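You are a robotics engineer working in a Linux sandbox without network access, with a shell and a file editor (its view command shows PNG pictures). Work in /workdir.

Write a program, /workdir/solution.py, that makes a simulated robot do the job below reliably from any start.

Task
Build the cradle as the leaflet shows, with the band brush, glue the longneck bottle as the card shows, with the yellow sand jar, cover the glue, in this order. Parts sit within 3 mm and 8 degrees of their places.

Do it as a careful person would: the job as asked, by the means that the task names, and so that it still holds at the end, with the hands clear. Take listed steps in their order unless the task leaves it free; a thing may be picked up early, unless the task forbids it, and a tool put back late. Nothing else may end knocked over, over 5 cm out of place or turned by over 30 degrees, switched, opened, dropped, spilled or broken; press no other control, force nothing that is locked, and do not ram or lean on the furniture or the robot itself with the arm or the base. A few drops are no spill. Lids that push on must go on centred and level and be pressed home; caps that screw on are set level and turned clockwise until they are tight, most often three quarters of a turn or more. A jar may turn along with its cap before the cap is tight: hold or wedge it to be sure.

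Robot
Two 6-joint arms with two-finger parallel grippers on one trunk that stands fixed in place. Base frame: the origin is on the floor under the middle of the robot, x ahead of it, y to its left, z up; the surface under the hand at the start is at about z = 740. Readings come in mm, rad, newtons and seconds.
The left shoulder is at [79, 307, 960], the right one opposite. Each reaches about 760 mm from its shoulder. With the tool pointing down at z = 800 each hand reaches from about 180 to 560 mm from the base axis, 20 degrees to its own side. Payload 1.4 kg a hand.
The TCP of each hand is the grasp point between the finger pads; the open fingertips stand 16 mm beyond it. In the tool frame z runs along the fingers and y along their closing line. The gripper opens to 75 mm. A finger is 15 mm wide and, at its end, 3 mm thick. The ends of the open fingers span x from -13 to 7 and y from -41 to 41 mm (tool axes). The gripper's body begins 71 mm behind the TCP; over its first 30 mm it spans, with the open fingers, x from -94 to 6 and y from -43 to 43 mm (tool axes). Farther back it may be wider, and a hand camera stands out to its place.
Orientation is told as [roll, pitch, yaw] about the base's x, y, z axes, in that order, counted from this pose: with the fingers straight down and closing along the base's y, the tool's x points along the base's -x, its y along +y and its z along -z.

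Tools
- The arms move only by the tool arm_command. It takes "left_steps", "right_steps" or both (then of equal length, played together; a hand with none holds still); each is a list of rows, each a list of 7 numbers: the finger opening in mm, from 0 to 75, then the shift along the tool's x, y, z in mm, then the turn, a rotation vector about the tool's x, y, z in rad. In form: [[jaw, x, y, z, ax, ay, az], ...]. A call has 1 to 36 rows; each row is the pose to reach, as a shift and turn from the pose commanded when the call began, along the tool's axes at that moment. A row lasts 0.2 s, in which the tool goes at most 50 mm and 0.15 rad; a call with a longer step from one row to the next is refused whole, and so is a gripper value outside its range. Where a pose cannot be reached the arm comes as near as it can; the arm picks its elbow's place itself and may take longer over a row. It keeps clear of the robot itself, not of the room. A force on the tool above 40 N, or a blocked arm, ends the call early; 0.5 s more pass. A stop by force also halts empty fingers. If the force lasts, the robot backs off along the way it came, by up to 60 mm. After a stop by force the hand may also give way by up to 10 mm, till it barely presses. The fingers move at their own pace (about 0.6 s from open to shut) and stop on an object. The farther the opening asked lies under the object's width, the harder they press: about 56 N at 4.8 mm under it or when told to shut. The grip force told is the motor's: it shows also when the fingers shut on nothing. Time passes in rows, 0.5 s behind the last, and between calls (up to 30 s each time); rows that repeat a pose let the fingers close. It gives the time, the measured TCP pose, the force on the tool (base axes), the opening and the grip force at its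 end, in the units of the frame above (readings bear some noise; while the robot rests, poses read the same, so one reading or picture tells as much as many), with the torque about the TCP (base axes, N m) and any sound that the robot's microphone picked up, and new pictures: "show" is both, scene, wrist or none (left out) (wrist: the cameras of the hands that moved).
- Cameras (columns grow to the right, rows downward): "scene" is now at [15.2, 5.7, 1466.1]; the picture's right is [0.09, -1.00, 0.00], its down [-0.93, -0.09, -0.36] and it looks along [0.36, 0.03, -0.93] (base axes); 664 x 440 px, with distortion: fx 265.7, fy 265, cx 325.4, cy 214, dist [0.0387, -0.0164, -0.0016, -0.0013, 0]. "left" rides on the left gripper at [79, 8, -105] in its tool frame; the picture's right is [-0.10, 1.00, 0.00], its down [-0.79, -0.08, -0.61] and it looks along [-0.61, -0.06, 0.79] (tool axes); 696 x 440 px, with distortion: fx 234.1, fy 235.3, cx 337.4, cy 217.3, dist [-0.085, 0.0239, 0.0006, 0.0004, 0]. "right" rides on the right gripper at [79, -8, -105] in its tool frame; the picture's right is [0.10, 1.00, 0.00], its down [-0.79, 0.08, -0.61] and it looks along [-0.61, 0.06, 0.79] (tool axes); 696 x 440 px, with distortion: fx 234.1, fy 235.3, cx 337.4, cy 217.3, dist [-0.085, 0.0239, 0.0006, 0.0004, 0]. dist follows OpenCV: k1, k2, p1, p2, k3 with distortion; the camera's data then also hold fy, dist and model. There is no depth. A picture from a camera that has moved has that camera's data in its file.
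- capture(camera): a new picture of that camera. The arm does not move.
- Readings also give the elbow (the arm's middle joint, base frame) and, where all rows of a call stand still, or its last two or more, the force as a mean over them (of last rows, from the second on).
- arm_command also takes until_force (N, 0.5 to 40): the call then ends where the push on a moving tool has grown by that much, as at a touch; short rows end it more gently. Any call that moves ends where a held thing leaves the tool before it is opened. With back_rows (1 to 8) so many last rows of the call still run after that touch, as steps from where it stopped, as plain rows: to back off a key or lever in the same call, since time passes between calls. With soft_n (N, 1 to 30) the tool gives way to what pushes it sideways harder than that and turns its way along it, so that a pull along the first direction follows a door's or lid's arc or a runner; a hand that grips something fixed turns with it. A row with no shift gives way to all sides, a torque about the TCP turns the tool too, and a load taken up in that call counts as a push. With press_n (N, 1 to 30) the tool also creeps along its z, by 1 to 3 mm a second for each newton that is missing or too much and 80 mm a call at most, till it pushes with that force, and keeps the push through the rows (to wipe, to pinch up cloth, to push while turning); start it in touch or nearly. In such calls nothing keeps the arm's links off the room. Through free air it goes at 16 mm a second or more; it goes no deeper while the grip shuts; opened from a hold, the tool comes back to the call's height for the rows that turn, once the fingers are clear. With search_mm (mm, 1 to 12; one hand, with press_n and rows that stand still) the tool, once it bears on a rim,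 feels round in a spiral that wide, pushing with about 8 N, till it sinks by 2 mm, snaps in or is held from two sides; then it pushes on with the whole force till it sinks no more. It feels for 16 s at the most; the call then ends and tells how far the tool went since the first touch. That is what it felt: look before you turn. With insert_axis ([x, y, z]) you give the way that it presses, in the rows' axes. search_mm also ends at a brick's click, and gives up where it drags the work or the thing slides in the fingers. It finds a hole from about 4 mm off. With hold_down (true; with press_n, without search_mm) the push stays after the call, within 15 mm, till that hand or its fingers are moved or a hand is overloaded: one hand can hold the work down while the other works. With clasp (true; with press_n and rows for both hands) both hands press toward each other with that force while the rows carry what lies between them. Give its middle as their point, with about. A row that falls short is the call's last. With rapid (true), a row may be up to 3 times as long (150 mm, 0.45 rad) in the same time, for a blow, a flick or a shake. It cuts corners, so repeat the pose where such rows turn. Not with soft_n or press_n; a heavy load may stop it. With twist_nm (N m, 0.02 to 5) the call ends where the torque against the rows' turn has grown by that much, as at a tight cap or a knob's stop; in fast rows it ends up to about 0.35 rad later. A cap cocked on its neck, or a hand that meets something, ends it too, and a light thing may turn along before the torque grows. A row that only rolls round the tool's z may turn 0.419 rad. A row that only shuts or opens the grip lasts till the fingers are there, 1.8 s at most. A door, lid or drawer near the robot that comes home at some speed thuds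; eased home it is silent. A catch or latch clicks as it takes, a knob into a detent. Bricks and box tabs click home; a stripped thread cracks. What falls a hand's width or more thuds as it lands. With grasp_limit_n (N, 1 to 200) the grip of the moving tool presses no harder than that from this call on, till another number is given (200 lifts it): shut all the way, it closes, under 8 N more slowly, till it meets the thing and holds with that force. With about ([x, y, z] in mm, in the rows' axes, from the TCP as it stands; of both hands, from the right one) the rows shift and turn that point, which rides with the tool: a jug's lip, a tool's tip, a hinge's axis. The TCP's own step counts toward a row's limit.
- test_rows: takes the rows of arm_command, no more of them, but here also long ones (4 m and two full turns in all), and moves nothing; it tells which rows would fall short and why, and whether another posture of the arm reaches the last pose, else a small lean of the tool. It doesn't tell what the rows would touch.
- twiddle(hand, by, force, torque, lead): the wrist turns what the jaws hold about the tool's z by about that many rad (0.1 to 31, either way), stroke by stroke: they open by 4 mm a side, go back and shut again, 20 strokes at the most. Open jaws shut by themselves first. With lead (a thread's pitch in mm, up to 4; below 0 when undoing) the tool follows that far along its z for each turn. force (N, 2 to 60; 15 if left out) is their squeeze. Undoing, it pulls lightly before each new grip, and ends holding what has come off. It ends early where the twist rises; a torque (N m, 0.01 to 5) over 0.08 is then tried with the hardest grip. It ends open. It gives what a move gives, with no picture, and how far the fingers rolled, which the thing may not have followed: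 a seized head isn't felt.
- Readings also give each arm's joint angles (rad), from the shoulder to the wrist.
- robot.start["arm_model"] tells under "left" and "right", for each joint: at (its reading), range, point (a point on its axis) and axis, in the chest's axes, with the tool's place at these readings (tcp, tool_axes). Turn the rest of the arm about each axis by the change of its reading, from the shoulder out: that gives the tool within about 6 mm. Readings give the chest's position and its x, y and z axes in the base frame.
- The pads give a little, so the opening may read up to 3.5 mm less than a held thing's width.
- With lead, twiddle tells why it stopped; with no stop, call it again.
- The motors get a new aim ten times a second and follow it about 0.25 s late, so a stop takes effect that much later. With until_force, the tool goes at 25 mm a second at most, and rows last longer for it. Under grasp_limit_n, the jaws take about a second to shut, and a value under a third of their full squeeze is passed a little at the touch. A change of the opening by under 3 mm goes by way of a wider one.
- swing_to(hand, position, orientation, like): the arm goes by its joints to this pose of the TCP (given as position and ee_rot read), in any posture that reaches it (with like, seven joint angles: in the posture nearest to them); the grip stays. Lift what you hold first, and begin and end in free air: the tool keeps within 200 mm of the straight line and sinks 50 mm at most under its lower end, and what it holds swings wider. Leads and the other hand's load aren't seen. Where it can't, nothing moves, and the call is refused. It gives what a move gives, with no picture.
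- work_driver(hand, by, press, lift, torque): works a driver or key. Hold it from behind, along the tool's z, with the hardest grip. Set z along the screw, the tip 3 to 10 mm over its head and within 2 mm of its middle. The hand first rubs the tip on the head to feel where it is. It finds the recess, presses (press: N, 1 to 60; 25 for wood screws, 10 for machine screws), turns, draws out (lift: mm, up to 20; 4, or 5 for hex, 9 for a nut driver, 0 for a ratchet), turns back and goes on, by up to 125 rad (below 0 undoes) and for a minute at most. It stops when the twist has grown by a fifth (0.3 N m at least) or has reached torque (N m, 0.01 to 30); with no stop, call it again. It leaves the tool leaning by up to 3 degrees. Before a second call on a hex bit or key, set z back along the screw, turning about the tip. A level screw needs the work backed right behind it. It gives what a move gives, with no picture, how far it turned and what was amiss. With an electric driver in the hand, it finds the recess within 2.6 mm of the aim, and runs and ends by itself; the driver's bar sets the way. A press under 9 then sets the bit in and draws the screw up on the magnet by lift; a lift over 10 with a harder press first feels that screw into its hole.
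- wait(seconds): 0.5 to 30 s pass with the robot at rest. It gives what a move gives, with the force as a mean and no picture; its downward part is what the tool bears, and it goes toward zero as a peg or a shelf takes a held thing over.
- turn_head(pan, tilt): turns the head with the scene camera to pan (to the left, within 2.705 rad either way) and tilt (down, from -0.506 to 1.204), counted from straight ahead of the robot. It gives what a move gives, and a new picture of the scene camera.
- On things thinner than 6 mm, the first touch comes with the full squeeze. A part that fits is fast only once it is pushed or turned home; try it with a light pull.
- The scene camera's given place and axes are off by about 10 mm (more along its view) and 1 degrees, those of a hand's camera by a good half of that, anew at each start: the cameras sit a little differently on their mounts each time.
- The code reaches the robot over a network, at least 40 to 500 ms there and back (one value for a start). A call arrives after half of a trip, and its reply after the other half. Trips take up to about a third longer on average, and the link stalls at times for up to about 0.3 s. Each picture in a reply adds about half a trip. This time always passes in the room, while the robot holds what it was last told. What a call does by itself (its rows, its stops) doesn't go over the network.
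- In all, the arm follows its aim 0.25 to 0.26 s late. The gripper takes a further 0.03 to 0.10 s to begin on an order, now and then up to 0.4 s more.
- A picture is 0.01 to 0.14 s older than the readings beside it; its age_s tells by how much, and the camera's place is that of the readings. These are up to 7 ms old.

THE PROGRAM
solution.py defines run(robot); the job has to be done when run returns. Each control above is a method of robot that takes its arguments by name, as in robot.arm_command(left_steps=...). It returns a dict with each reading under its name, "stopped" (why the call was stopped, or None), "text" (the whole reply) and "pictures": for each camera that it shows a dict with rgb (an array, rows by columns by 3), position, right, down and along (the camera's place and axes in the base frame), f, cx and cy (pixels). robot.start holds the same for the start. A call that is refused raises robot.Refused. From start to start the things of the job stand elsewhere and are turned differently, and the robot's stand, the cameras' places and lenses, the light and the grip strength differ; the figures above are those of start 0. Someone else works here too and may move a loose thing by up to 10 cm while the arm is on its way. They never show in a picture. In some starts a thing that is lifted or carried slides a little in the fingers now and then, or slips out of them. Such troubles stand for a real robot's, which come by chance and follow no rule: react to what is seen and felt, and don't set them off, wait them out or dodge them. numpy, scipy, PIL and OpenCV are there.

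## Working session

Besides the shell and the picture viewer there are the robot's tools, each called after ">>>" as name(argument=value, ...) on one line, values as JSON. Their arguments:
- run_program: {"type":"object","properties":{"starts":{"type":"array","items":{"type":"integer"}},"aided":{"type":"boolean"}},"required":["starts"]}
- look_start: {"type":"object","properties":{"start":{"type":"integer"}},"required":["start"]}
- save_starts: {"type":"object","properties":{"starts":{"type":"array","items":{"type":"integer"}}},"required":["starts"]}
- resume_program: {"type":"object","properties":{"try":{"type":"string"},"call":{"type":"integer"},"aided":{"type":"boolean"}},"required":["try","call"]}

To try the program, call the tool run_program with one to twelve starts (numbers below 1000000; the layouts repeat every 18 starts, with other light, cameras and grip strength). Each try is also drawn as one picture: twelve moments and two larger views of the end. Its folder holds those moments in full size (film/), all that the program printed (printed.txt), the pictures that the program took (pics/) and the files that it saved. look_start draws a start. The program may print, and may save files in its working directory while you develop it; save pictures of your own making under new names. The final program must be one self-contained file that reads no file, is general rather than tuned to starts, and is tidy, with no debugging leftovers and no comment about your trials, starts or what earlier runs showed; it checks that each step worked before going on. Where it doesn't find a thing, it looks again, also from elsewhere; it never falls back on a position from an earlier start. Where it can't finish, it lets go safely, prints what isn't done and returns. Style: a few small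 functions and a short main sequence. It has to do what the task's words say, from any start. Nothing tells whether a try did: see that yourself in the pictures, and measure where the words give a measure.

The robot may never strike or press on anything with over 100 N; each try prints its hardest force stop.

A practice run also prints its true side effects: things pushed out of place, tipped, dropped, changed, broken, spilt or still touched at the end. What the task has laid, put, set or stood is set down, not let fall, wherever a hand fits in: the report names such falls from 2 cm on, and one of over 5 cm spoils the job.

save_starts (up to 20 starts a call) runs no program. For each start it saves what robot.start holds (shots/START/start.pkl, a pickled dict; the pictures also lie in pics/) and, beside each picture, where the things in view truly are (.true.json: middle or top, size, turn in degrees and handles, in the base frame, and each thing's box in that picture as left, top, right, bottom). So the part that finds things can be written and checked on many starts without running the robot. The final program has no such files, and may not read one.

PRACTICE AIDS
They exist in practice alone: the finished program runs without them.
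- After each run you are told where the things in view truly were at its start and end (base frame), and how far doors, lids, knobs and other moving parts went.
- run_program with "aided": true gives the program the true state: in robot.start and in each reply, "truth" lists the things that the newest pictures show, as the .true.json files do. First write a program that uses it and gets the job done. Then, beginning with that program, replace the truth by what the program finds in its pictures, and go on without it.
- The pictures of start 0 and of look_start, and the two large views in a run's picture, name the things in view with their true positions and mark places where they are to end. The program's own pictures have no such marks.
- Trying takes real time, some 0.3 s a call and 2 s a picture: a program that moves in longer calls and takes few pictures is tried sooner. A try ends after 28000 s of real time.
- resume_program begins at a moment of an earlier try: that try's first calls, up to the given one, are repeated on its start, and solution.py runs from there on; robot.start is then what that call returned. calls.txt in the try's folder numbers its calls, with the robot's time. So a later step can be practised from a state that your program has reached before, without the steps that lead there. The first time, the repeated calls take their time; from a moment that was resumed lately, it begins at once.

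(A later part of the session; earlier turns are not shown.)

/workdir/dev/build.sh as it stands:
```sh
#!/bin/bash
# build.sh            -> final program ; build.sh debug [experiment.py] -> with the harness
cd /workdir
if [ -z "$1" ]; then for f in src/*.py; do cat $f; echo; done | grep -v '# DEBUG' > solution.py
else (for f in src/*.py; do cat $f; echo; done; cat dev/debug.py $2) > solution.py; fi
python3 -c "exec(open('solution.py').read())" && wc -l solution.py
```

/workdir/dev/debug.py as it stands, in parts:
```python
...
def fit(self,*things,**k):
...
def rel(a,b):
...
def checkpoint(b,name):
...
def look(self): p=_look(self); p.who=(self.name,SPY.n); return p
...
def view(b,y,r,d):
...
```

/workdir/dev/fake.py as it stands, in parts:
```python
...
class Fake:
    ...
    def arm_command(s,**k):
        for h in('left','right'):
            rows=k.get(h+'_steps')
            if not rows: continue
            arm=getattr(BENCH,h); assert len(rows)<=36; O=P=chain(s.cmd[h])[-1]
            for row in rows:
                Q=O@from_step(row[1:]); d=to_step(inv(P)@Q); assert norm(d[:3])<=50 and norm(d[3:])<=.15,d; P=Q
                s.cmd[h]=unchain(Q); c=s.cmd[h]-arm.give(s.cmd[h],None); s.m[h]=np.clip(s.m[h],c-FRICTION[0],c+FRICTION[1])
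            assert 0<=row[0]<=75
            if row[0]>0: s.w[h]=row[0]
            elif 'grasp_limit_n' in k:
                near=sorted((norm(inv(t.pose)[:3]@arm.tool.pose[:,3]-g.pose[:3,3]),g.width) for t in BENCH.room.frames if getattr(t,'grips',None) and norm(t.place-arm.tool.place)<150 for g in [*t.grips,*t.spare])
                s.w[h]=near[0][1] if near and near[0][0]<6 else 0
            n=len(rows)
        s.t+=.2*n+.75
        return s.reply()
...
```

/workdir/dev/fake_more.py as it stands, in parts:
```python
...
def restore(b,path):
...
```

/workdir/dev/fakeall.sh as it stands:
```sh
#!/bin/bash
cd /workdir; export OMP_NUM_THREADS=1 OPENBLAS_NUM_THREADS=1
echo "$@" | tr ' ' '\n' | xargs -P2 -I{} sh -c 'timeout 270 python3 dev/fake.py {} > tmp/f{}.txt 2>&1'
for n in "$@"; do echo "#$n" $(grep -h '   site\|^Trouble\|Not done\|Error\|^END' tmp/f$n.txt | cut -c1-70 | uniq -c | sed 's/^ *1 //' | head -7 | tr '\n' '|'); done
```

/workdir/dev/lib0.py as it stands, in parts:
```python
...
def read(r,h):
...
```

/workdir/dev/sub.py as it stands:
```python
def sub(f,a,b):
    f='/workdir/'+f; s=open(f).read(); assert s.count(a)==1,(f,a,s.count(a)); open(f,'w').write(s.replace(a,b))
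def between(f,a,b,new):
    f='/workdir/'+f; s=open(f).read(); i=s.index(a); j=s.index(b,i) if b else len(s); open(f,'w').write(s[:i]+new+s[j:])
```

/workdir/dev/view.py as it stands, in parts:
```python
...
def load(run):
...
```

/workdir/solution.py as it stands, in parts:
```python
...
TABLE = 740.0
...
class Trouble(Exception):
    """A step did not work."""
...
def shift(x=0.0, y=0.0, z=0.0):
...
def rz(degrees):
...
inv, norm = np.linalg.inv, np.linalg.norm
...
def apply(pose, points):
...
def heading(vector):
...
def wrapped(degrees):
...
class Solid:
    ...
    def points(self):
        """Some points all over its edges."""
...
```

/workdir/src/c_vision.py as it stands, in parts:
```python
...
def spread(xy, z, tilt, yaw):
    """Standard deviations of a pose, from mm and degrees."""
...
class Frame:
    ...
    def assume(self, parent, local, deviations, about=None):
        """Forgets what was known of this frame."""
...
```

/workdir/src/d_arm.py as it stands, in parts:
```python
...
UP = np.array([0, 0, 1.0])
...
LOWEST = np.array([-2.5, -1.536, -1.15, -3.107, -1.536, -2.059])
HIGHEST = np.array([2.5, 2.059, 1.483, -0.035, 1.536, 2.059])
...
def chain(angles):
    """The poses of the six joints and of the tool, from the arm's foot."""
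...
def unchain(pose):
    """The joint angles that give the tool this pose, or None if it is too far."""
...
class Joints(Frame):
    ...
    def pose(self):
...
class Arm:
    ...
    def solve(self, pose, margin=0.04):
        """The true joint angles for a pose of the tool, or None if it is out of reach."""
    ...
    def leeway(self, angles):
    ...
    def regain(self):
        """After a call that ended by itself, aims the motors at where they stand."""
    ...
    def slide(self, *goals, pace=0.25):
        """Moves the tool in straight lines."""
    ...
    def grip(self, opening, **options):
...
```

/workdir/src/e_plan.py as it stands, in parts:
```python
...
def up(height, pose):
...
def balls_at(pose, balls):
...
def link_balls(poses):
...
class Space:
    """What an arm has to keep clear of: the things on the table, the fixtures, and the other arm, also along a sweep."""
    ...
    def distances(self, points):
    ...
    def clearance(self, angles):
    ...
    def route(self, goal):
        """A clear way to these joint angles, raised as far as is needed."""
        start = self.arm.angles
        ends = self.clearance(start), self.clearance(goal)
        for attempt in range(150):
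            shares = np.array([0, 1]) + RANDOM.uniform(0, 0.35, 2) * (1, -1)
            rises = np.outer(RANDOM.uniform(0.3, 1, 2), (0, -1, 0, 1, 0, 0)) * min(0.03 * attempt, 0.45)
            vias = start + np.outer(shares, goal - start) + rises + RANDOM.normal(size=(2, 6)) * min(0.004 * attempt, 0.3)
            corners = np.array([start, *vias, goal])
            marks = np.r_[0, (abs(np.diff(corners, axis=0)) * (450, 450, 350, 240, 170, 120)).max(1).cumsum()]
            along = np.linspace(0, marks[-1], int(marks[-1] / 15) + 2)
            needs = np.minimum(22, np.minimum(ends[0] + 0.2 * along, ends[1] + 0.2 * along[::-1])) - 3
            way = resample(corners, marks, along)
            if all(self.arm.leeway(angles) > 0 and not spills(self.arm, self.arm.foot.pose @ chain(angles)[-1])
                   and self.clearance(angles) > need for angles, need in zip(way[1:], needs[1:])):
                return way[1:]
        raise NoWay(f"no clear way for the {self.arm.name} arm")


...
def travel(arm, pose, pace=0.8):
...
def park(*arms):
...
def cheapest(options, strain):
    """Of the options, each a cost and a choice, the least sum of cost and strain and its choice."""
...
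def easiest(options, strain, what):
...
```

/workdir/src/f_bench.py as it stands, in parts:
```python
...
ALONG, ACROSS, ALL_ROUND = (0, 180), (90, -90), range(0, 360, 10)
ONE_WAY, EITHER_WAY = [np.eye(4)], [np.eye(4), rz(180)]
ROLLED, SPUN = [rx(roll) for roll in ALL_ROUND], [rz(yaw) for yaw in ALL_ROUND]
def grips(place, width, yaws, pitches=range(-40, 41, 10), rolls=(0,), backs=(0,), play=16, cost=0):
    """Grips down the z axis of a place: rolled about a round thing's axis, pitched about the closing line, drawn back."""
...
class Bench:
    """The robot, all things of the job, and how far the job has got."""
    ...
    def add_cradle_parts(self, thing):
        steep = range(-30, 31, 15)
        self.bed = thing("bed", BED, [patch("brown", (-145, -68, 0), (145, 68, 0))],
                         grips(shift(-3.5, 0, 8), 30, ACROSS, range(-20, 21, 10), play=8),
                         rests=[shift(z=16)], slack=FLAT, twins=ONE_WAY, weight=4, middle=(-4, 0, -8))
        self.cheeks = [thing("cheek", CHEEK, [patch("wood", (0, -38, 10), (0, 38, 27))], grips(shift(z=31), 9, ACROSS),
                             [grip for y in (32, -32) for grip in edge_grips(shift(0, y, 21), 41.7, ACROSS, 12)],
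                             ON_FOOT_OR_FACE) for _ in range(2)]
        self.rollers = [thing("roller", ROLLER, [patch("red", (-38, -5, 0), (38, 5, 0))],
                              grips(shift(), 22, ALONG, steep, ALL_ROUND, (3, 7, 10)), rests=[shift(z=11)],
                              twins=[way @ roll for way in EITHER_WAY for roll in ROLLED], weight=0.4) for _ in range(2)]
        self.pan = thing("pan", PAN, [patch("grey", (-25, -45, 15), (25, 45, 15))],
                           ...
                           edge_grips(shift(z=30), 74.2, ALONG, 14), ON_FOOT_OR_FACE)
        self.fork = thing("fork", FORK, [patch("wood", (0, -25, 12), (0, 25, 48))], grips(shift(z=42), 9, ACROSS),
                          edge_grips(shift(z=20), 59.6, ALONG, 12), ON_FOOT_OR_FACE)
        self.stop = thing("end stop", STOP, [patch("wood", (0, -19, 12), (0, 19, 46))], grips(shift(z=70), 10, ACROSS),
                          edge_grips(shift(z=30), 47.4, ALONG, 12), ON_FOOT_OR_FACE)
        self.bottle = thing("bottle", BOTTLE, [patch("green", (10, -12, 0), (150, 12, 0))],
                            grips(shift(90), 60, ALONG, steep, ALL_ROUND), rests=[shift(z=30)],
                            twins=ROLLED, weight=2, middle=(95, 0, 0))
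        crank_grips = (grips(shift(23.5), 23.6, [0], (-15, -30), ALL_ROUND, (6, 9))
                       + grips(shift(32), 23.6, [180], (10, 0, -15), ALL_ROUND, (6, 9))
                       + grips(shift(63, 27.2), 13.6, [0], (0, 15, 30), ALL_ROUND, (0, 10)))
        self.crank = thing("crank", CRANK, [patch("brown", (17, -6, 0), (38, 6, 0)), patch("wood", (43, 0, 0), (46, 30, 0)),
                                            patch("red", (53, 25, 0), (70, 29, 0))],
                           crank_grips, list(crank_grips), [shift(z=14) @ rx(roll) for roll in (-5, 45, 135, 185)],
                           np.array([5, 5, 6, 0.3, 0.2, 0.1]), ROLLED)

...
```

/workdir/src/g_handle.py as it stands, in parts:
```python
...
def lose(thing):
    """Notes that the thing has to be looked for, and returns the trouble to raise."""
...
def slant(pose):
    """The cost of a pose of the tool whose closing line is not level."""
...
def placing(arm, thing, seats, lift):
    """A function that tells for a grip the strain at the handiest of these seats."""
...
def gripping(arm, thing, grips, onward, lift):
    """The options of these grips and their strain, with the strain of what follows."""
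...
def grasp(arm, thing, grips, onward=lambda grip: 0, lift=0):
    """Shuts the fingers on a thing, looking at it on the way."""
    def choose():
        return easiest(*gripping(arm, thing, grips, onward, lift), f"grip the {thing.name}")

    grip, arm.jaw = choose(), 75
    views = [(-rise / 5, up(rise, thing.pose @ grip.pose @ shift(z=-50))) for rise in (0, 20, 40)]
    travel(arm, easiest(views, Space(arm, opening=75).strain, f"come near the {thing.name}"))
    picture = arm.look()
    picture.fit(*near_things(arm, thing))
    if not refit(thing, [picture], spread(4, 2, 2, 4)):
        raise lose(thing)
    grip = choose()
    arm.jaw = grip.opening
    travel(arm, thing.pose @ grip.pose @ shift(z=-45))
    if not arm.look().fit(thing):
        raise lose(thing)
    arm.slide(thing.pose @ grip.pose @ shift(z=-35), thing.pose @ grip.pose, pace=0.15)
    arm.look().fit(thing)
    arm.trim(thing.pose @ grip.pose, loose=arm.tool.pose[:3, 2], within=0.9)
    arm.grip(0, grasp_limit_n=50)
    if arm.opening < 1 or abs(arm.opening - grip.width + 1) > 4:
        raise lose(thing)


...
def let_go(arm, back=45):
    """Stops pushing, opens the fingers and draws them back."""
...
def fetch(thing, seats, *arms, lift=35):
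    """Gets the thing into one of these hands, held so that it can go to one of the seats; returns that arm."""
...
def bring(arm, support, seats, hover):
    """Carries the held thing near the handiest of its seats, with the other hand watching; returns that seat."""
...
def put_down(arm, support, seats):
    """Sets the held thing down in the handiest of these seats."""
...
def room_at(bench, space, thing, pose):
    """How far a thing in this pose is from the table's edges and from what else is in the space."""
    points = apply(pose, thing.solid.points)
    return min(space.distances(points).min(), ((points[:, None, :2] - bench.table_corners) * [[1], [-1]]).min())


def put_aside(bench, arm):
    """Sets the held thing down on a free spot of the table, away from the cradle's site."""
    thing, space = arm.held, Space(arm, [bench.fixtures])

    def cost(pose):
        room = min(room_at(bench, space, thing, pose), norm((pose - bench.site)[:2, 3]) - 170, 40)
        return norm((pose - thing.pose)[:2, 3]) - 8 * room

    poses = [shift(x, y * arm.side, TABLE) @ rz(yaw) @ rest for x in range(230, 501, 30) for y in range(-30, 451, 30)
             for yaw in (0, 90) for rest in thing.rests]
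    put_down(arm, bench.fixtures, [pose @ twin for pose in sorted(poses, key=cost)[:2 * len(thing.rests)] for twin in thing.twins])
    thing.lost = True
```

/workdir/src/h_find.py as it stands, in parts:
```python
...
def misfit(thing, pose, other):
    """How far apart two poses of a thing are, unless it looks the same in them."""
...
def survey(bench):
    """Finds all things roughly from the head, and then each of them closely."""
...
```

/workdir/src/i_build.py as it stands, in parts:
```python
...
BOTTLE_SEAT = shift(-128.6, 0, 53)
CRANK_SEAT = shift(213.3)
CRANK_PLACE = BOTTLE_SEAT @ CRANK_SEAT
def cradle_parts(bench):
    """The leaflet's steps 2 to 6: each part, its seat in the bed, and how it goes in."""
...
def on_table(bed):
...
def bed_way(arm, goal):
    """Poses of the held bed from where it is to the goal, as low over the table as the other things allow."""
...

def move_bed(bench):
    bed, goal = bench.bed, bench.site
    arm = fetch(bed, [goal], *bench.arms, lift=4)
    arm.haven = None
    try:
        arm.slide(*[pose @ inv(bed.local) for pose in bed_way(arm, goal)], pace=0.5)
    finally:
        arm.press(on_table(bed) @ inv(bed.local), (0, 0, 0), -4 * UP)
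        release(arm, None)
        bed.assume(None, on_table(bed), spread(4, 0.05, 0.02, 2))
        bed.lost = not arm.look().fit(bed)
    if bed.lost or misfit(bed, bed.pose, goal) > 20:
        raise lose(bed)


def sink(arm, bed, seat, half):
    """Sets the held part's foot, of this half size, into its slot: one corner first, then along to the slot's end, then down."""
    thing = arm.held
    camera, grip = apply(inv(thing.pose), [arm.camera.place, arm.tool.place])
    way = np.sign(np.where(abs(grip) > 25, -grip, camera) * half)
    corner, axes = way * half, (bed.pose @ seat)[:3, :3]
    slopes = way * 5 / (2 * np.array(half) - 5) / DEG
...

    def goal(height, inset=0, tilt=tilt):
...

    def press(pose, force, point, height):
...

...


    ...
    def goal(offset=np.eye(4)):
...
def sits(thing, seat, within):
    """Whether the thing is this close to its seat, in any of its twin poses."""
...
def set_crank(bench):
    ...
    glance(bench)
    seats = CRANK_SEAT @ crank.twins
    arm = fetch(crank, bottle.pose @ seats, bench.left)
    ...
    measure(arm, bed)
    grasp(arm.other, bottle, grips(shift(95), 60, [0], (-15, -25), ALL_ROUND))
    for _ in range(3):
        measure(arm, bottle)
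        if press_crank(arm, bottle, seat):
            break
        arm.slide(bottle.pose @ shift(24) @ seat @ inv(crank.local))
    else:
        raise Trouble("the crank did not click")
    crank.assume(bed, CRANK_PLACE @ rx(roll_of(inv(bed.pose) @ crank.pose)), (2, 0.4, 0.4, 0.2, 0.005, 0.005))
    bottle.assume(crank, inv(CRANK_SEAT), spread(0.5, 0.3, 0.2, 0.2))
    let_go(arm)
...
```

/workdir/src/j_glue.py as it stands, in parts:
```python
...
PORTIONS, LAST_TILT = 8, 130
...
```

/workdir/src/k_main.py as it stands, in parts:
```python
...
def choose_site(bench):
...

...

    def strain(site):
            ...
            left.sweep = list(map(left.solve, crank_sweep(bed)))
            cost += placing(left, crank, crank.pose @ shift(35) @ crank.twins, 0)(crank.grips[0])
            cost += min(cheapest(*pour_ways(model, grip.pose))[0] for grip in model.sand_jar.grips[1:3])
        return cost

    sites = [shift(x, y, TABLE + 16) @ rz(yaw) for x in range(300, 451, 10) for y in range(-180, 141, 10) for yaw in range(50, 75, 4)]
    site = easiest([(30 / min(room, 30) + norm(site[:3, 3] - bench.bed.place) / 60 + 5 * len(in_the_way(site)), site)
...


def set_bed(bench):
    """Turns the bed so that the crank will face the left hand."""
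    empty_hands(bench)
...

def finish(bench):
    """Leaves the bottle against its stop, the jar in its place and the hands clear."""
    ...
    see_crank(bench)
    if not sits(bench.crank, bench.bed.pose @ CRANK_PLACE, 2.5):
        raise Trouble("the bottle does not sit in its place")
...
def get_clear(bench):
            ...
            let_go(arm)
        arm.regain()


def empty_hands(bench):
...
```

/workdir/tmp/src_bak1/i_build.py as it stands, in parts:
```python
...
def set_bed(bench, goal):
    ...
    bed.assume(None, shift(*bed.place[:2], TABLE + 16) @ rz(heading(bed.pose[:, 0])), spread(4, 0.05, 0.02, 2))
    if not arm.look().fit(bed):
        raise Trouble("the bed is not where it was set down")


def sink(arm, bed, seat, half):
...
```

```bash
cd /workdir && cat >> dev/fake_more.py <<'E'
SKIP=os.environ.get('SKIP','').split(',')
if 'parts' in SKIP:
    def set_part(b,th,seat,*a): th.assume(b.bed,seat,np.zeros(6))
if 'glue' in SKIP:
    _job=job
    def job(b): return _job(b)[:-3]
if 'short' in SKIP: PORTIONS=2; widest_gap=lambda r:0 if r else 360
if os.environ.get('PM'):
    def troubled(b): exec(open('/workdir/'+os.environ['PM']).read(),dict(globals(),b=b)); os._exit(0)
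E
cat > tmp/pm1.py <<'E'
bed=b.bed
for a in b.arms:
    for g in bed.grips+grips(shift(-3.5, 0, 8), 30, ACROSS, (-40,-30,30,40), play=8):
        o=[]
        for P in (bed.pose@g.pose,bed.pose@g.pose@shift(z=-50),b.site@g.pose):
            q=unchain(inv(a.foot.pose)@P); o.append(None if q is None else (round(float(a.leeway(q)),2),int(np.argmin(np.minimum(q-LOWEST,HIGHEST-q)))))
        if any(o): print(a.name,g.pose[:3,2].round(1),g.pose[1,0].round(),o,flush=True)
E
cat > tmp/pm2.py <<'E'
R=b.right; L=b.left; print(rel(np.eye(4),inv(b.crank.local)),L.tool.pose.round(1))
sp=Space(R,opening=75)
for g in grips(shift(95), 60, [0], (-15, -25), ALL_ROUND):
    P=b.bottle.pose@g.pose; q=R.solve(P)
    if slant(P)<3 and q is not None:
        poses=R.foot.pose@chain(q); balls=np.r_[link_balls(poses),balls_at(poses[-1],sp.balls)]; A=norm(balls[:,None,:3]-sp.others[:,:3],axis=2)-sp.others[:,3]-sp.margins-balls[:,3:]
        print(round(slant(P),1),round(R.leeway(q),2),round(sp.clearance(q)),round(A.min()),np.unravel_index(A.argmin(),A.shape),flush=True)
E
(PM=tmp/pm1.py python3 -u dev/fake.py 7 | tail -32 > tmp/o1.txt & SKIP=parts PM=tmp/pm2.py python3 -u dev/fake.py 4 | tail -22 > tmp/o2.txt; wait); cat tmp/o1.txt tmp/o2.txt | sed 's/np.int64//g'
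```

```text
left [-0.  -0.3 -0.9] -1.0 [None, None, (-0.79, 5)]
left [ 0.  -0.3 -0.9] 1.0 [None, None, (0.94, 2)]
left [ 0.  -0.2 -1. ] 1.0 [(-0.49, 5), None, (0.59, 2)]
left [ 0. -0. -1.] 1.0 [(-0.44, 5), (-0.44, 5), None]
left [-0.   0.2 -1. ] 1.0 [(-0.41, 5), (-0.4, 5), None]
left [-0.   0.3 -0.9] 1.0 [(-0.4, 5), (-0.37, 5), None]
left [ 0.   0.6 -0.8] -1.0 [(1.13, 4), (1.11, 4), None]
left [ 0.   0.5 -0.9] -1.0 [(0.92, 2), (1.02, 2), None]
left [-0.  -0.5 -0.9] -1.0 [None, None, (-0.8, 5)]
left [-0.  -0.6 -0.8] -1.0 [None, None, (-0.81, 5)]
left [ 0.  -0.6 -0.8] 1.0 [None, None, (1.21, 2)]
left [ 0.  -0.5 -0.9] 1.0 [None, None, (1.2, 2)]
left [-0.   0.5 -0.9] 1.0 [(-0.4, 5), (-0.36, 5), None]
left [-0.   0.6 -0.8] 1.0 [(-0.43, 5), (-0.37, 5), None]
right [ 0.   0.3 -0.9] -1.0 [(0.53, 2), (0.6, 2), (-0.07, 5)]
right [ 0.   0.2 -1. ] -1.0 [None, None, (0.01, 5)]
right [ 0.  0. -1.] -1.0 [None, None, (0.07, 5)]
right [-0.  -0.2 -1. ] -1.0 [None, None, (0.12, 5)]
right [-0.  -0.3 -0.9] -1.0 [None, None, (0.16, 5)]
right [ 0.  -0.3 -0.9] 1.0 [None, None, (0.77, 3)]
right [ 0.  -0.2 -1. ] 1.0 [(-0.46, 5), None, (0.61, 3)]
right [ 0. -0. -1.] 1.0 [(-0.42, 5), (-0.42, 5), (0.39, 2)]
right [-0.   0.2 -1. ] 1.0 [(-0.38, 5), (-0.37, 5), None]
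right [-0.   0.3 -0.9] 1.0 [(-0.37, 5), (-0.34, 5), None]
right [ 0.   0.6 -0.8] -1.0 [(1.07, 2), (1.09, 4), None]
right [ 0.   0.5 -0.9] -1.0 [(0.84, 2), (0.94, 2), None]
right [-0.  -0.5 -0.9] -1.0 [None, None, (0.2, 5)]
right [-0.  -0.6 -0.8] -1.0 [None, None, (0.22, 5)]
right [ 0.  -0.6 -0.8] 1.0 [None, None, (0.9, 4)]
right [ 0.  -0.5 -0.9] 1.0 [None, None, (0.92, 3)]
right [-0.   0.5 -0.9] 1.0 [(-0.37, 5), (-0.33, 5), None]
right [-0.   0.6 -0.8] 1.0 [(-0.4, 5), (-0.34, 5), None]
[ 20.85   5.29   0.9  -26.6  118.58 -99.47] [[ -0.4  -0.9   0.2 448.7]
 [ -0.8   0.5   0.4  73.4]
 [ -0.5   0.   -0.9 813. ]
 [  0.    0.    0.    1. ]]
0.0 1.0 -32 -32 ((6), (17))
0.0 1.04 -13 -13 ((6), (17))
0.2 0.87 -29 -29 ((7), (17))
0.2 1.12 -11 -11 ((7), (17))
0.7 0.73 -27 -27 ((7), (17))
0.7 0.98 -10 -10 ((31), (16))
1.5 0.56 -23 -23 ((18), (17))
1.5 0.82 -20 -20 ((18), (17))
2.5 0.37 -24 -24 ((18), (17))
2.5 0.64 -23 -23 ((34), (16))
2.5 0.94 -24 -24 ((19), (17))
2.5 0.75 -23 -23 ((58), (16))
1.5 1.0 -23 -23 ((19), (17))
1.5 0.8 -20 -20 ((19), (17))
0.7 1.07 -28 -28 ((5), (17))
0.7 0.87 -11 -11 ((55), (16))
0.2 1.12 -29 -29 ((5), (17))
0.2 0.95 -11 -11 ((5), (17))
```

```bash
cd /workdir && python3 - <<'E'
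exec(open('dev/sub.py').read())
sub('src/f_bench.py','ACROSS, range(-20, 21, 10), play=8)','ACROSS, range(-30, 31, 10), play=8)')
sub('src/i_build.py','grasp(arm.other, bottle, grips(shift(95), 60, [0], (-15, -25), ALL_ROUND))','grasp(arm.other, bottle, [grip for x in (95, 70, 50) for grip in grips(shift(x), 60, [0], (-15, -25), ALL_ROUND)])')
between('src/i_build.py','def move_bed(','def sink(','''def move_bed(bench, goal):
    bed = bench.bed
    arm = fetch(bed, [goal], *bench.arms, lift=4)
    try:
        arm.slide(*[pose @ inv(bed.local) for pose in bed_way(arm, goal)], pace=0.5)
    finally:
        arm.press(on_table(bed) @ inv(bed.local), (0, 0, 0), -4 * UP)
        bed.assume(None, on_table(bed), spread(4, 0.05, 0.02, 2))
        bed.lost = True
        let_go(arm)
    bed.lost = not arm.look().fit(bed)
    if bed.lost or misfit(bed, bed.pose, goal) > 20:
        raise lose(bed)


''')
sub('src/k_main.py','''    move_bed(bench)
''','''    try:
        move_bed(bench, bench.site)
    except NoWay:
        move_bed(bench, shift(*bench.site[:3, 3]))
        park(*bench.arms)
        move_bed(bench, bench.site)
''')
sub('src/k_main.py','"""Turns the bed so that the crank will face the left hand."""','"""Turns the bed so that the crank will face the left hand, in two goes if one grip will not do."""')
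sub('src/k_main.py','''        return cost

    sites''','''        print('     try', site[:2, 3], round(heading(site[:, 0])), round(cost, 1))  # DEBUG
        return cost

    sites''')
E
dev/build.sh debug; time SKIP=parts,short dev/fakeall.sh 0 4 7 8 9 10 11 12 13 14 15 16 17; grep '  try' tmp/f0.txt | sed 's/  */ /g; s/\.//;s/\.//;s/try//' | head -40 | tr '\n' ';'
```

```text
2052 solution.py
#0 site [330. 110.] 74.0 8.706527936769568 ['sand jar']| 3 Trouble: the bottle is not where it should be|Trouble: found no way to put the crank down| 2 Trouble: the bottle is not where it should be| 6 Trouble: found no way to put the crank down|Not done: press the crank in, glue the band, cover the glue with sand,|END calls 257 t 453.3999999999999 cpu 33|
#4 site [390. -40.] 62.0 18.846779204761145 []|Trouble: the bottle is not where it should be| 2 Trouble: found no way to bring the crank| 3 Trouble: the bottle is not where it should be|Not done: press the crank in, glue the band, cover the glue with sand,|END calls 212 t 389.9999999999996 cpu 36|
#7 site [450. 0.] 66.0 28.21423058836274 []| 6 Trouble: the bottle is not where it should be|Not done: press the crank in, glue the band, cover the glue with sand,|END calls 267 t 482.04999999999956 cpu 27|
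#8 site [ 430. -130.] 66.0 21.516316506954013 ['sand jar']| 6 Trouble: the bottle is not where it should be|Not done: press the crank in, glue the band, cover the glue with sand,|END calls 287 t 538.2500000000001 cpu 33|
#9 site [440. 50.] 66.0 13.214230588362739 []|Trouble: found no way to pick the bed up| site [440. 50.] 66.0 13.214230588362739 []|Trouble: found no way to pick the bed up| site [440. 50.] 66.0 13.214230588362739 []|Trouble: found no way to pick the bed up| site [440. 50.] 66.0 13.214230588362739 []|
#10 site [450. 30.] 66.0 18.21423058836274 ['sand jar']| 6 Trouble: the bottle is not where it should be|Not done: press the crank in, glue the band, cover the glue with sand,|END calls 268 t 490.59999999999974 cpu 30|
#11 site [440. 40.] 66.0 27.8236387336933 []| 3 Trouble: no clear way for the left arm| 3 Trouble: the bottle is not where it should be|Not done: press the crank in, glue the band, cover the glue with sand,|END calls 197 t 368.1499999999994 cpu 60|
#12 site [450. 30.] 66.0 7.214230588362739 ['crank']| 6 Trouble: the bottle is not where it should be|Not done: press the crank in, glue the band, cover the glue with sand,|END calls 285 t 527.1499999999997 cpu 22|
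#13 site [440. -30.] 62.0 20.007038896273684 []| 3 Trouble: found no way to come near the crank| 3 Trouble: the bottle is not where it should be|Not done: press the crank in, glue the band, cover the glue with sand,|END calls 194 t 361.8999999999995 cpu 48|
#14 site [430. -50.] 62.0 20.007038896273684 []| 6 Trouble: the bottle is not where it should be|Not done: press the crank in, glue the band, cover the glue with sand,|END calls 252 t 458.99999999999955 cpu 32|
#15 site [430. -90.] 66.0 11.214230588362739 ['sand jar']| 6 Trouble: the bottle is not where it should be|Not done: press the crank in, glue the band, cover the glue with sand,|END calls 289 t 537.9499999999997 cpu 42|
#16 6 Trouble: found no way to place the bed|Not done: lay out the bed, set the cheek, set the cheek, set the rolle|END calls 59 t 108.59999999999997 cpu 26|
#17 site [370. 60.] 62.0 28.79481543046684 []|Trouble: the bottle is not where it should be| 2 Trouble: found no way to bring the crank|Trouble: found no way to put the crank down| 2 Trouble: found no way to bring the crank| 6 Trouble: found no way to put the crank down|Not done: press the crank in, glue the band, cover the glue with sand,|
  [330 100] 50 inf;  [320 100] 54 10.4;  [340 100] 50 inf;  [330 90] 50 inf;  [320 90] 54 11.1;  [340 90] 50 inf;  [330 100] 54 inf;  [310 100] 58 10.9;  [310 90] 58 10.8;  [320 100] 50 inf;  [320 90] 50 inf;  [320 80] 50 inf;  [310 110] 74 12.3;  [300 110] 74 12.5;  [320 110] 74 10.0;  [330 110] 74 7.8;  [330 90] 54 inf;  [340 110] 74 8.5;  [330 80] 50 inf;  [320 110] 50 inf;  [320 100] 58 7.6;  [350 110] 74 12.2;  [330 110] 50 inf;  [320 80] 54 12.0;  [340 110] 50 inf;  [320 70] 50 7.7;  [320 90] 58 7.6;  [310 80] 58 8.7;  [300 110] 70 9.0;  [360 110] 74 11.2;  [350 110] 50 inf;  [300 100] 62 8.9;  [310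 110] 70 12.0;  [300 90] 62 8.8;  [320 110] 70 9.8;  [300 80] 62 8.9;  [330 110] 70 7.4;  [350 100] 50 inf;  [370 110] 74 8.3;  [360 110] 50 inf;
real	4m42.874s
user	8m49.394s
sys	0m0.771s
```

```bash
cd /workdir && python3 - <<'E'
exec(open('dev/sub.py').read())
sub('dev/fake.py',"s.w[h]=near[0][1] if near and near[0][0]<6 else 0","s.w[h]=60 if arm.other.held is BENCH.crank and norm(arm.tool.place-BENCH.bottle.place)<100 else near[0][1] if near and near[0][0]<6 else 0")
sub('src/f_bench.py','np.array([5, 5, 6, 0.3, 0.2, 0.1]), ROLLED)','np.array([5, 5, 6, 0.3, 0.2, 0.1]), ONE_WAY)')
sub('src/i_build.py','seats = CRANK_SEAT @ crank.twins','seats = CRANK_SEAT @ ROLLED')
sub('src/k_main.py','crank.pose @ shift(35) @ crank.twins','crank.pose @ shift(35) @ ROLLED')
sub('src/k_main.py','sits(bench.crank, bench.bed.pose @ CRANK_PLACE, 2.5)','sits(bench.bottle, bench.bed.pose @ BOTTLE_SEAT, 2.5)')
sub('src/k_main.py','for yaw in range(50, 75, 4)','for yaw in range(38, 71, 4)')
sub('src/k_main.py','        return cost\n\n    sites','        return max(1, cost - 6)\n\n    sites')
sub('src/k_main.py','''        arm.regain()
''','''        arm.regain()
    park(*[arm for arm in bench.arms if not arm.held])
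''')
sub('src/g_handle.py','''             for yaw in (0, 90) for rest in thing.rests]
    put_down(arm, bench.fixtures, [pose @ twin for pose in sorted(poses, key=cost)[:2 * len(thing.rests)] for twin in thing.twins])''',
'''             for yaw in range(0, 360, 90) for rest in thing.rests]
    put_down(arm, bench.fixtures, [pose @ twin for pose in sorted(poses, key=cost)[:12 * len(thing.rests)] for twin in thing.twins])''')
E
cat > tmp/pm1.py <<'E'
bed=b.bed
for a in b.arms:
    sp=Space(a,[bed],38)
    for g in bed.grips:
        o=[]
        for P in (bed.pose@g.pose,bed.pose@g.pose@shift(z=-50),b.site@g.pose,shift(*b.site[:3,3])@g.pose):
            q=unchain(inv(a.foot.pose)@P); o.append(None if q is None else (round(float(a.leeway(q)),2),round(sp.clearance(q))))
        if o[0] and o[0][0]>0: print(a.name,g.pose[:3,2].round(1),g.pose[1,0].round(),o,flush=True)
print(bed.pose)
E
cat > tmp/pm2.py <<'E'
print([f'{f.name}:{f.lineno}' for f in traceback.extract_tb(sys.exc_info()[2])[1:]])
for a in b.arms: print(a.name,a.held and a.held.name,a.tool.pose[:3].round(1).T.tolist(),a.angles,Space(a).clearance(a.angles))
E
dev/build.sh debug; export SKIP=parts; (PM=tmp/pm1.py python3 -u dev/fake.py 9 | sed -n '/^Trouble/,$p' > tmp/o1.txt;  PM=tmp/pm2.py python3 -u dev/fake.py 13 | tail -8 >> tmp/o1.txt ) & PM=tmp/pm2.py python3 -u dev/fake.py 11 | tail -9 > tmp/o2.txt; wait; cat tmp/o1.txt tmp/o2.txt
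```

```text
2053 solution.py
Trouble: found no way to pick the bed up
left [ 0.   0.5 -0.9] -1.0 [(1.28, 8), (1.26, 51), None, (-0.24, 8)]
left [ 0.   0.3 -0.9] -1.0 [(1.04, 8), (0.96, 55), (-0.93, 8), (-0.15, 8)]
left [ 0.   0.2 -1. ] -1.0 [(0.74, 8), (0.63, 57), (-0.91, 8), (-0.08, 8)]
left [ 0.  0. -1.] -1.0 [(0.33, 9), (0.21, 59), (-0.89, 9), (-0.01, 9)]
[[  0.   1.   0. 495.]
 [ -1.   0.   0. 105.]
 [  0.   0.   1. 756.]
 [  0.   0.   0.   1.]]
  easiest come near the crank 0.5
  easiest grip the crank 6.14
  easiest hand the crank over 4.87
  easiest grip the crank 3.75
Trouble: found no way to come near the crank
['set_crank:1589', 'fetch:1154', 'hand_over:1133', 'grasp:1073', 'easiest:877']
left None [[-1.0, 0.0, 0.0], [0.0, 1.0, -0.0], [-0.0, -0.0, -1.0], [230.5, 390.2, 973.2]] [ 0.39 -0.12  0.41 -0.27  0.01 -0.39] 92.68390319790919
right crank [[-0.7, -0.5, -0.5], [-0.7, 0.5, 0.5], [0.0, 0.8, -0.6], [409.8, -0.0, 982.0]] [ 0.46  0.49 -0.16 -0.81  0.76  0.12] 98.84862685651044
  easiest come near the crank -5.66
  easiest grip the crank 6.31
  easiest hand the crank over 4.76
  easiest grip the crank 3.7
  easiest come near the crank 2.38
Trouble: no clear way for the left arm
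['set_crank:1589', 'fetch:1154', 'hand_over:1133', 'grasp:1073', 'travel:854', 'route:842']
left None [[-1.0, 0.0, 0.0], [0.0, 1.0, -0.0], [-0.0, -0.0, -1.0], [230.4, 390.1, 973.5]] [ 0.39 -0.12  0.41 -0.27  0.01 -0.39] 92.7503179548583
right crank [[0.0, -0.6, -0.8], [-1.0, -0.0, -0.0], [0.0, 0.8, -0.6], [409.9, -0.0, 980.9]] [ 0.52  0.38 -0.04 -0.86  0.74  0.84] 103.23430948387657
```

```bash
cd /workdir && python3 - <<'E'
exec(open('dev/sub.py').read())
between('src/k_main.py','''    try:
        move_bed(bench, bench.site)''','def finish','''    for _ in range(3):
        move_bed(bench, bed_stage(bench))
        park(*bench.arms)
        if misfit(bench.bed, bench.bed.pose, bench.site) < 12:
            return
    raise Trouble("the bed has not come to its site")


''')
sub('src/i_build.py','def move_bed(','''def bed_stage(bench):
    """The pose nearest to its site that the bed can be brought to in one grip."""
    bed, free = bench.bed, Space(bench.left, [bench.bed, bench.fixtures])
    turns = wrapped(heading(bed.pose[:, 0]) - heading(bench.site[:, 0]))
    goals = [(0, bench.site)] + [(10 + 10 * abs(share - 0.5) + np.hypot(x, y) / 20, shift(x, y) @ bench.site @ rz(share * turns))
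                                 for share in np.arange(0.2, 0.85, 0.1) for x in (-30, 0, 30) for y in (-30, 0, 30)]

    def strain(goal):
        return min(cheapest(*gripping(arm, bed, bed.grips, placing(arm, bed, goal[None], 4), 4))[0] for arm in bench.arms)

    return easiest([goal for goal in goals if room_at(bench, free, bed, goal[1]) > 3], strain, "turn the bed")


def move_bed(''')
sub('src/i_build.py','''    bed.lost = not arm.look().fit(bed)
    if bed.lost or misfit(bed, bed.pose, goal) > 20:
        raise lose(bed)
''','''    if not arm.look().fit(bed):
        raise lose(bed)
    bed.lost = False
''')
sub('src/k_main.py',', in two goes if one grip will not do.',', in stages if one grip will not do.')
sub('src/g_handle.py','''    grip, arm.jaw = choose(), 75
    views = [(-rise / 5, up(rise, thing.pose @ grip.pose @ shift(z=-50))) for rise in (0, 20, 40)]
    travel(arm, easiest(views, Space(arm, opening=75).strain, f"come near the {thing.name}"))
''','''    grip = choose()
    views = [(-rise / 5 - jaw / 3, (jaw, up(rise, thing.pose @ grip.pose @ shift(z=-50)))) for rise in (0, 20, 40) for jaw in (75, grip.opening)]
    arm.jaw, pose = easiest(views, lambda view: Space(arm, opening=view[0]).strain(view[1]), f"come near the {thing.name}")
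    travel(arm, pose)
''')
sub('src/e_plan.py','for attempt in range(150):','for attempt in range(240):')
sub('src/e_plan.py','''            needs = np.minimum(22, np.minimum(ends[0] + 0.2 * along, ends[1] + 0.2 * along[::-1])) - 3
''','''            care = min(1, 2 - attempt / 120)
            needs = np.minimum(12 + 10 * care, np.minimum(ends[0] + 0.2 * care * along, ends[1] + 0.2 * care * along[::-1])) - 3
''')
sub('src/g_handle.py','''((points[:, None, :2] - bench.table_corners) * [[1], [-1]]).min())''','''((pose[:2, 3] - bench.table_corners) * [[1], [-1]]).min() - 0.6 * reach - 10)''')
sub('src/g_handle.py','''    points = apply(pose, thing.solid.points)
    return min(space''','''    points, reach = apply(pose, thing.solid.points), norm(thing.solid.points, axis=1).max()
    return min(space''')
E
dev/build.sh debug; time SKIP=parts,short dev/fakeall.sh 0 4 7 8 9 10 11 12 13 14 15 16 17
```

```text
2068 solution.py
#0 site [310. 90.] 54.0 20.661770187276517 ['sand jar']|END calls 228 t 475.3999999999996 cpu 39|
#4 site [390. -50.] 54.0 27.3721353762579 []|END calls 208 t 430.39999999999964 cpu 29|
#7 site [430. -10.] 62.0 24.708425079670832 []|END calls 220 t 452.7999999999995 cpu 22|
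#8 site [ 390. -140.] 58.00000000000001 29.708425079670832 ['sand jar'|END calls 245 t 501.74999999999943 cpu 32|
#9 site [440. 50.] 62.0 29.708425079670832 []| 6 Trouble: found no way to pick the crank up|Not done: press the crank in, glue the band, cover the glue with sand,|END calls 90 t 154.89999999999998 cpu 16|
#10 site [440. 40.] 66.0 24.708425079670832 ['sand jar']|END calls 223 t 463.4499999999996 cpu 29|
#11 site [420. 20.] 58.00000000000001 27.708425079670832 []|END calls 212 t 462.19999999999953 cpu 33|
#12 site [440. 40.] 66.0 13.708425079670832 ['crank']|Trouble: the bed has not come to its site| site [440. 40.] 66.0 13.708425079670832 ['crank']|Trouble: the bed has not come to its site| site [440. 40.] 66.0 13.708425079670832 ['crank']|END calls 363 t 714.3500000000014 cpu 51|
#13 site [420. -30.] 62.0 22.66525008366426 []|END calls 208 t 440.9999999999996 cpu 26|
#14 site [420. -50.] 62.0 26.10962351046669 []|END calls 205 t 425.54999999999967 cpu 22|
#15 site [ 430. -100.] 66.0 27.708425079670832 ['sand jar']|END calls 245 t 489.94999999999953 cpu 30|
#16 site [320. 30.] 58.00000000000001 15.708425079670832 []|END calls 205 t 424.5499999999996 cpu 22|
#17 site [370. 50.] 58.00000000000001 34.70102072501299 []|END calls 195 t 414.84999999999957 cpu 13|
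real	3m8.325s
user	6m3.328s
sys	0m1.023s
```

```bash
cd /workdir && python3 - <<'E'
exec(open('dev/sub.py').read())
sub('src/g_handle.py','''        room = min(room_at(bench, space, thing, pose), norm((pose - bench.site)[:2, 3]) - 170, 40)
        return norm((pose - thing.pose)[:2, 3]) - 8 * room''','''        from_site = norm(apply(inv(bench.site) @ pose, thing.solid.points)[:, :2], axis=1).min()
        return norm((pose - thing.pose)[:2, 3]) - 8 * min(room_at(bench, space, thing, pose), from_site - 150, 35)''')
E
cat > tmp/pm1.py <<'E'
c=b.crank; print(c.pose.round(1))
for a in b.arms:
    for g in c.spare:
        P=c.pose@g.pose
        if slant(P)>3: continue
        sp=Space(a,[],g.opening); o=[]
        for Q in (P,P@shift(z=-50),up(35,P)):
            q=unchain(inv(a.foot.pose)@Q); o.append(None if q is None else (round(float(a.leeway(q)),2),round(sp.clearance(q))))
        if o[0] and o[0][0]>-.1 and o[0][1]>-4: print(a.name,g.width,P[:3,2].round(1),o,flush=True)
E
dev/build.sh debug; export SKIP=parts; PM=tmp/pm1.py python3 -u dev/fake.py 9 | sed -n '/^Trouble/,$p' | head -30 & SKIP=parts,glue dev/fakeall.sh 12; wait; python3 - <<'E'
import json
for n in range(18):
    t=[t for t in json.load(open(f'/workdir/tmp/true{n}.json')) if 'crank' in t['name']][0]; print(n,t['centre'],t['yaw'],end='; ')
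E
```

```text
2068 solution.py
Trouble: found no way to pick the crank up
[[ -0.9   0.4   0.  649. ]
 [ -0.4  -0.9   0.    2. ]
 [  0.    0.    1.  751. ]
 [  0.    0.    0.    1. ]]
left 13.6 [ 0.4 -0.2 -0.9] [(0.06, 0), (0.07, 36), (0.06, 20)]
left 13.6 [ 0.6 -0.  -0.8] [(0.1, -1), (0.13, 23), (0.1, 19)]
left 13.6 [ 0.2 -0.4 -0.9] [(-0.01, -3), (-0.03, 25), (-0.01, 17)]
left 13.6 [ 0.4 -0.3 -0.8] [(0.08, -2), (0.08, 22), (0.08, 17)]
left 13.6 [ 0.6 -0.2 -0.8] [(0.13, -3), (0.15, 13), (0.13, 16)]
#12 site [440. 40.] 66.0 13.708425079670832 ['crank']|END calls 128 t 263.3499999999997 cpu 20|
0 [363.0, -313.0, 759.0] -72.0; 1 [460.0, -443.0, 751.0] 114.0; 2 [342.0, -397.0, 751.0] 113.0; 3 [330.0, -379.0, 756.0] 10.0; 4 [373.0, -478.0, 751.0] -25.0; 5 [355.0, -425.0, 751.0] 106.0; 6 [467.0, -426.0, 751.0] -7.0; 7 [618.0, -130.0, 751.0] 62.0; 8 [324.0, -432.0, 751.0] 11.0; 9 [621.0, -25.0, 751.0] -64.0; 10 [481.0, -364.0, 766.0] 97.0; 11 [508.0, -366.0, 759.0] -129.0; 12 [360.0, -66.0, 751.0] 151.0; 13 [493.0, -481.0, 751.0] -114.0; 14 [429.0, -460.0, 751.0] 96.0; 15 [652.0, -200.0, 751.0] -24.0; 16 [312.0, -428.0, 751.0] 94.0; 17 [367.0, -203.0, 752.0] -38.0; 
```

```bash
cd /workdir && python3 - <<'E'
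exec(open('dev/sub.py').read())
between('src/f_bench.py','        crank_grips = (','        self.crank = thing','''        by_cork = (grips(shift(23.5), 23.6, [0], (-15, -30), ALL_ROUND, (6, 9))
                   + grips(shift(32), 23.6, [180], (10, 0, -15), ALL_ROUND, (6, 9)))
        otherwise = (grips(shift(63, 27.2), 13.6, [0], (0, 15, 30), ALL_ROUND, (0, 10))
                     + grips(shift(66, 27.2), 13.6, [180], (-15, -30, -45), ALL_ROUND, (11,), cost=4)
                     + grips(shift(27), 23.6, ALONG, (-45, -30, 30, 45), ALL_ROUND, (8,), cost=4)
                     + [grip for roll in ROLLED for grip in grips(shift(24.2) @ roll, 48.3, ACROSS, [0], backs=(8,), cost=6)])
''')
sub('src/f_bench.py','crank_grips, list(crank_grips), ','by_cork, by_cork + otherwise, ')
E
cat > dev/mc.py <<'E'
def experiment(robot):
    import io
    b=Bench(robot); rng=np.random.default_rng(int(os.environ.get('SEED',1)))
    with contextlib.redirect_stdout(io.StringIO()): survey(b); set_bed(b)
    for th,seat,*_ in cradle_parts(b)+[(b.crank,CRANK_PLACE)]:
        if th.name in os.environ['WHAT'].split(',') and th not in (b.cheeks[0],b.rollers[1]):
            checkpoint(b,f'mc{os.getpid()}'); res=[]; ok=0; t0=time.process_time()
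            for k in range(int(os.environ.get('N',12))):
                while True:
                    P=shift(rng.uniform(260,560),rng.uniform(-150,350) if th not in(b.crank,b.bottle) else rng.uniform(-450,200),TABLE)@rz(rng.uniform(0,360))@th.rests[-1]
                    if (abs(apply(inv(b.parts_tray.pose),P[:3,3]))[:2]<(130,150)).all(): P=up(6,P)
                    if Space(b.left,[b.fixtures,th]).distances(apply(P,th.solid.points)).min()>-1: break
                th.assume(None,P,np.zeros(6)); seats=seat@(ROLLED if th is b.crank else th.twins)
                try:
                    with contextlib.redirect_stdout(io.StringIO()): arm=fetch(th,b.bed.pose@seats,*b.arms[:1 if th is b.crank else 2],lift=38); bring(arm,b.bed,seats,shift(35) if th is b.crank else shift(4,0,45))
                    ok+=1
                except Trouble as e: res.append(f"{P[:2,3].astype(int)} {int(heading(P[:,2 if abs(P[2,2])<.5 else 0]))} {str(e).replace('found no way to ','')[:9]}")
                restore(b,f'ck_mc{os.getpid()}.pkl')
                for a in b.arms: a.grip(75)
            print(th.name,ok,round(time.process_time()-t0),res,flush=True)
        th.assume(b.bed,seat,np.zeros(6))
E
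dev/build.sh debug dev/mc.py; export OMP_NUM_THREADS=1; WHAT='cheek,roller,pan,crank' timeout 560 python3 dev/fake.py 5 & WHAT='end stop,fork,guard,bottle' timeout 560 python3 dev/fake.py 5; wait
```

```text
2092 solution.py
######## layout 5
end stop 6 6 ['[ 342 -146] -127 pick the ', '[549 -74] 173 hand the ', '[261 -18] 151 hand the ', '[558 -28] 92 pick the ', '[512  45] -9 pick the ', '[ 531 -141] 109 pick the ']
fork 0 3 ['[559 -18] -54 pick the ', '[368 230] 9 hand the ', '[376 245] -142 hand the ', '[346 241] 90 hand the ', '[282 331] -165 pick the ', '[431 -70] -17 hand the ', '[306 105] 51 pick the ', '[546 248] -118 hand the ', '[525   8] 7 pick the ', '[299  43] 122 hand the ', '[538 161] 42 hand the ', '[502 243] -30 hand the ']
######## layout 5
cheek 7 11 ['[544   5] 152 pick the ', '[358 244] 109 hand the ', '[271 114] 165 hand the ', '[496 -54] -71 hand the ', '[475 267] 101 pick the ']
guard 6 8 ['[461 196] 58 pick the ', '[549  79] -58 pick the ', '[483 -86] -69 pick the ', '[312  92] 135 hand the ', '[ 509 -124] -62 pick the ', '[308  70] 158 hand the ']
bottle 10 24 ['[ 289 -205] 164 pick the ', '[ 301 -174] -167 pick the ']
END calls 634 t 1164.200000000006 cpu 48
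roller 10 31 ['[477 176] 155 pick the ', '[551 237] -75 pick the ']
pan 12 10 []
crank 11 46 ['[526 138] -34 the crank']
END calls 741 t 1461.8500000000085 cpu 107
```

```bash
cd /workdir && cat > dev/asm.py <<'E'
_job0=job
def job(b): return _job0(b)[:-3]+[('park',empty_hands)]
E
dev/build.sh debug dev/asm.py; SKIP=parts dev/fakeall.sh 9 15
```

```text
2073 solution.py
#9 site [440. 50.] 62.0 29.708425079670832 []|END calls 111 t 216.9999999999998 cpu 18|
#15 site [ 430. -100.] 66.0 27.708425079670832 ['sand jar']| 3 Trouble: the crank is not where it should be|END calls 196 t 377.3999999999996 cpu 24|
```

```bash
cd /workdir && python3 - <<'E'
exec(open('dev/sub.py').read())
sub('dev/fake.py',"norm(inv(t.pose)[:3]@arm.tool.pose[:,3]-g.pose[:3,3])","norm((t.pose@g.pose-arm.tool.pose)*(5,5,5,1))")
E
SKIP=parts dev/fakeall.sh 15
```

```text
#15 site [ 430. -100.] 66.0 27.708425079670832 ['sand jar']|END calls 136 t 273.34999999999974 cpu 22|
```

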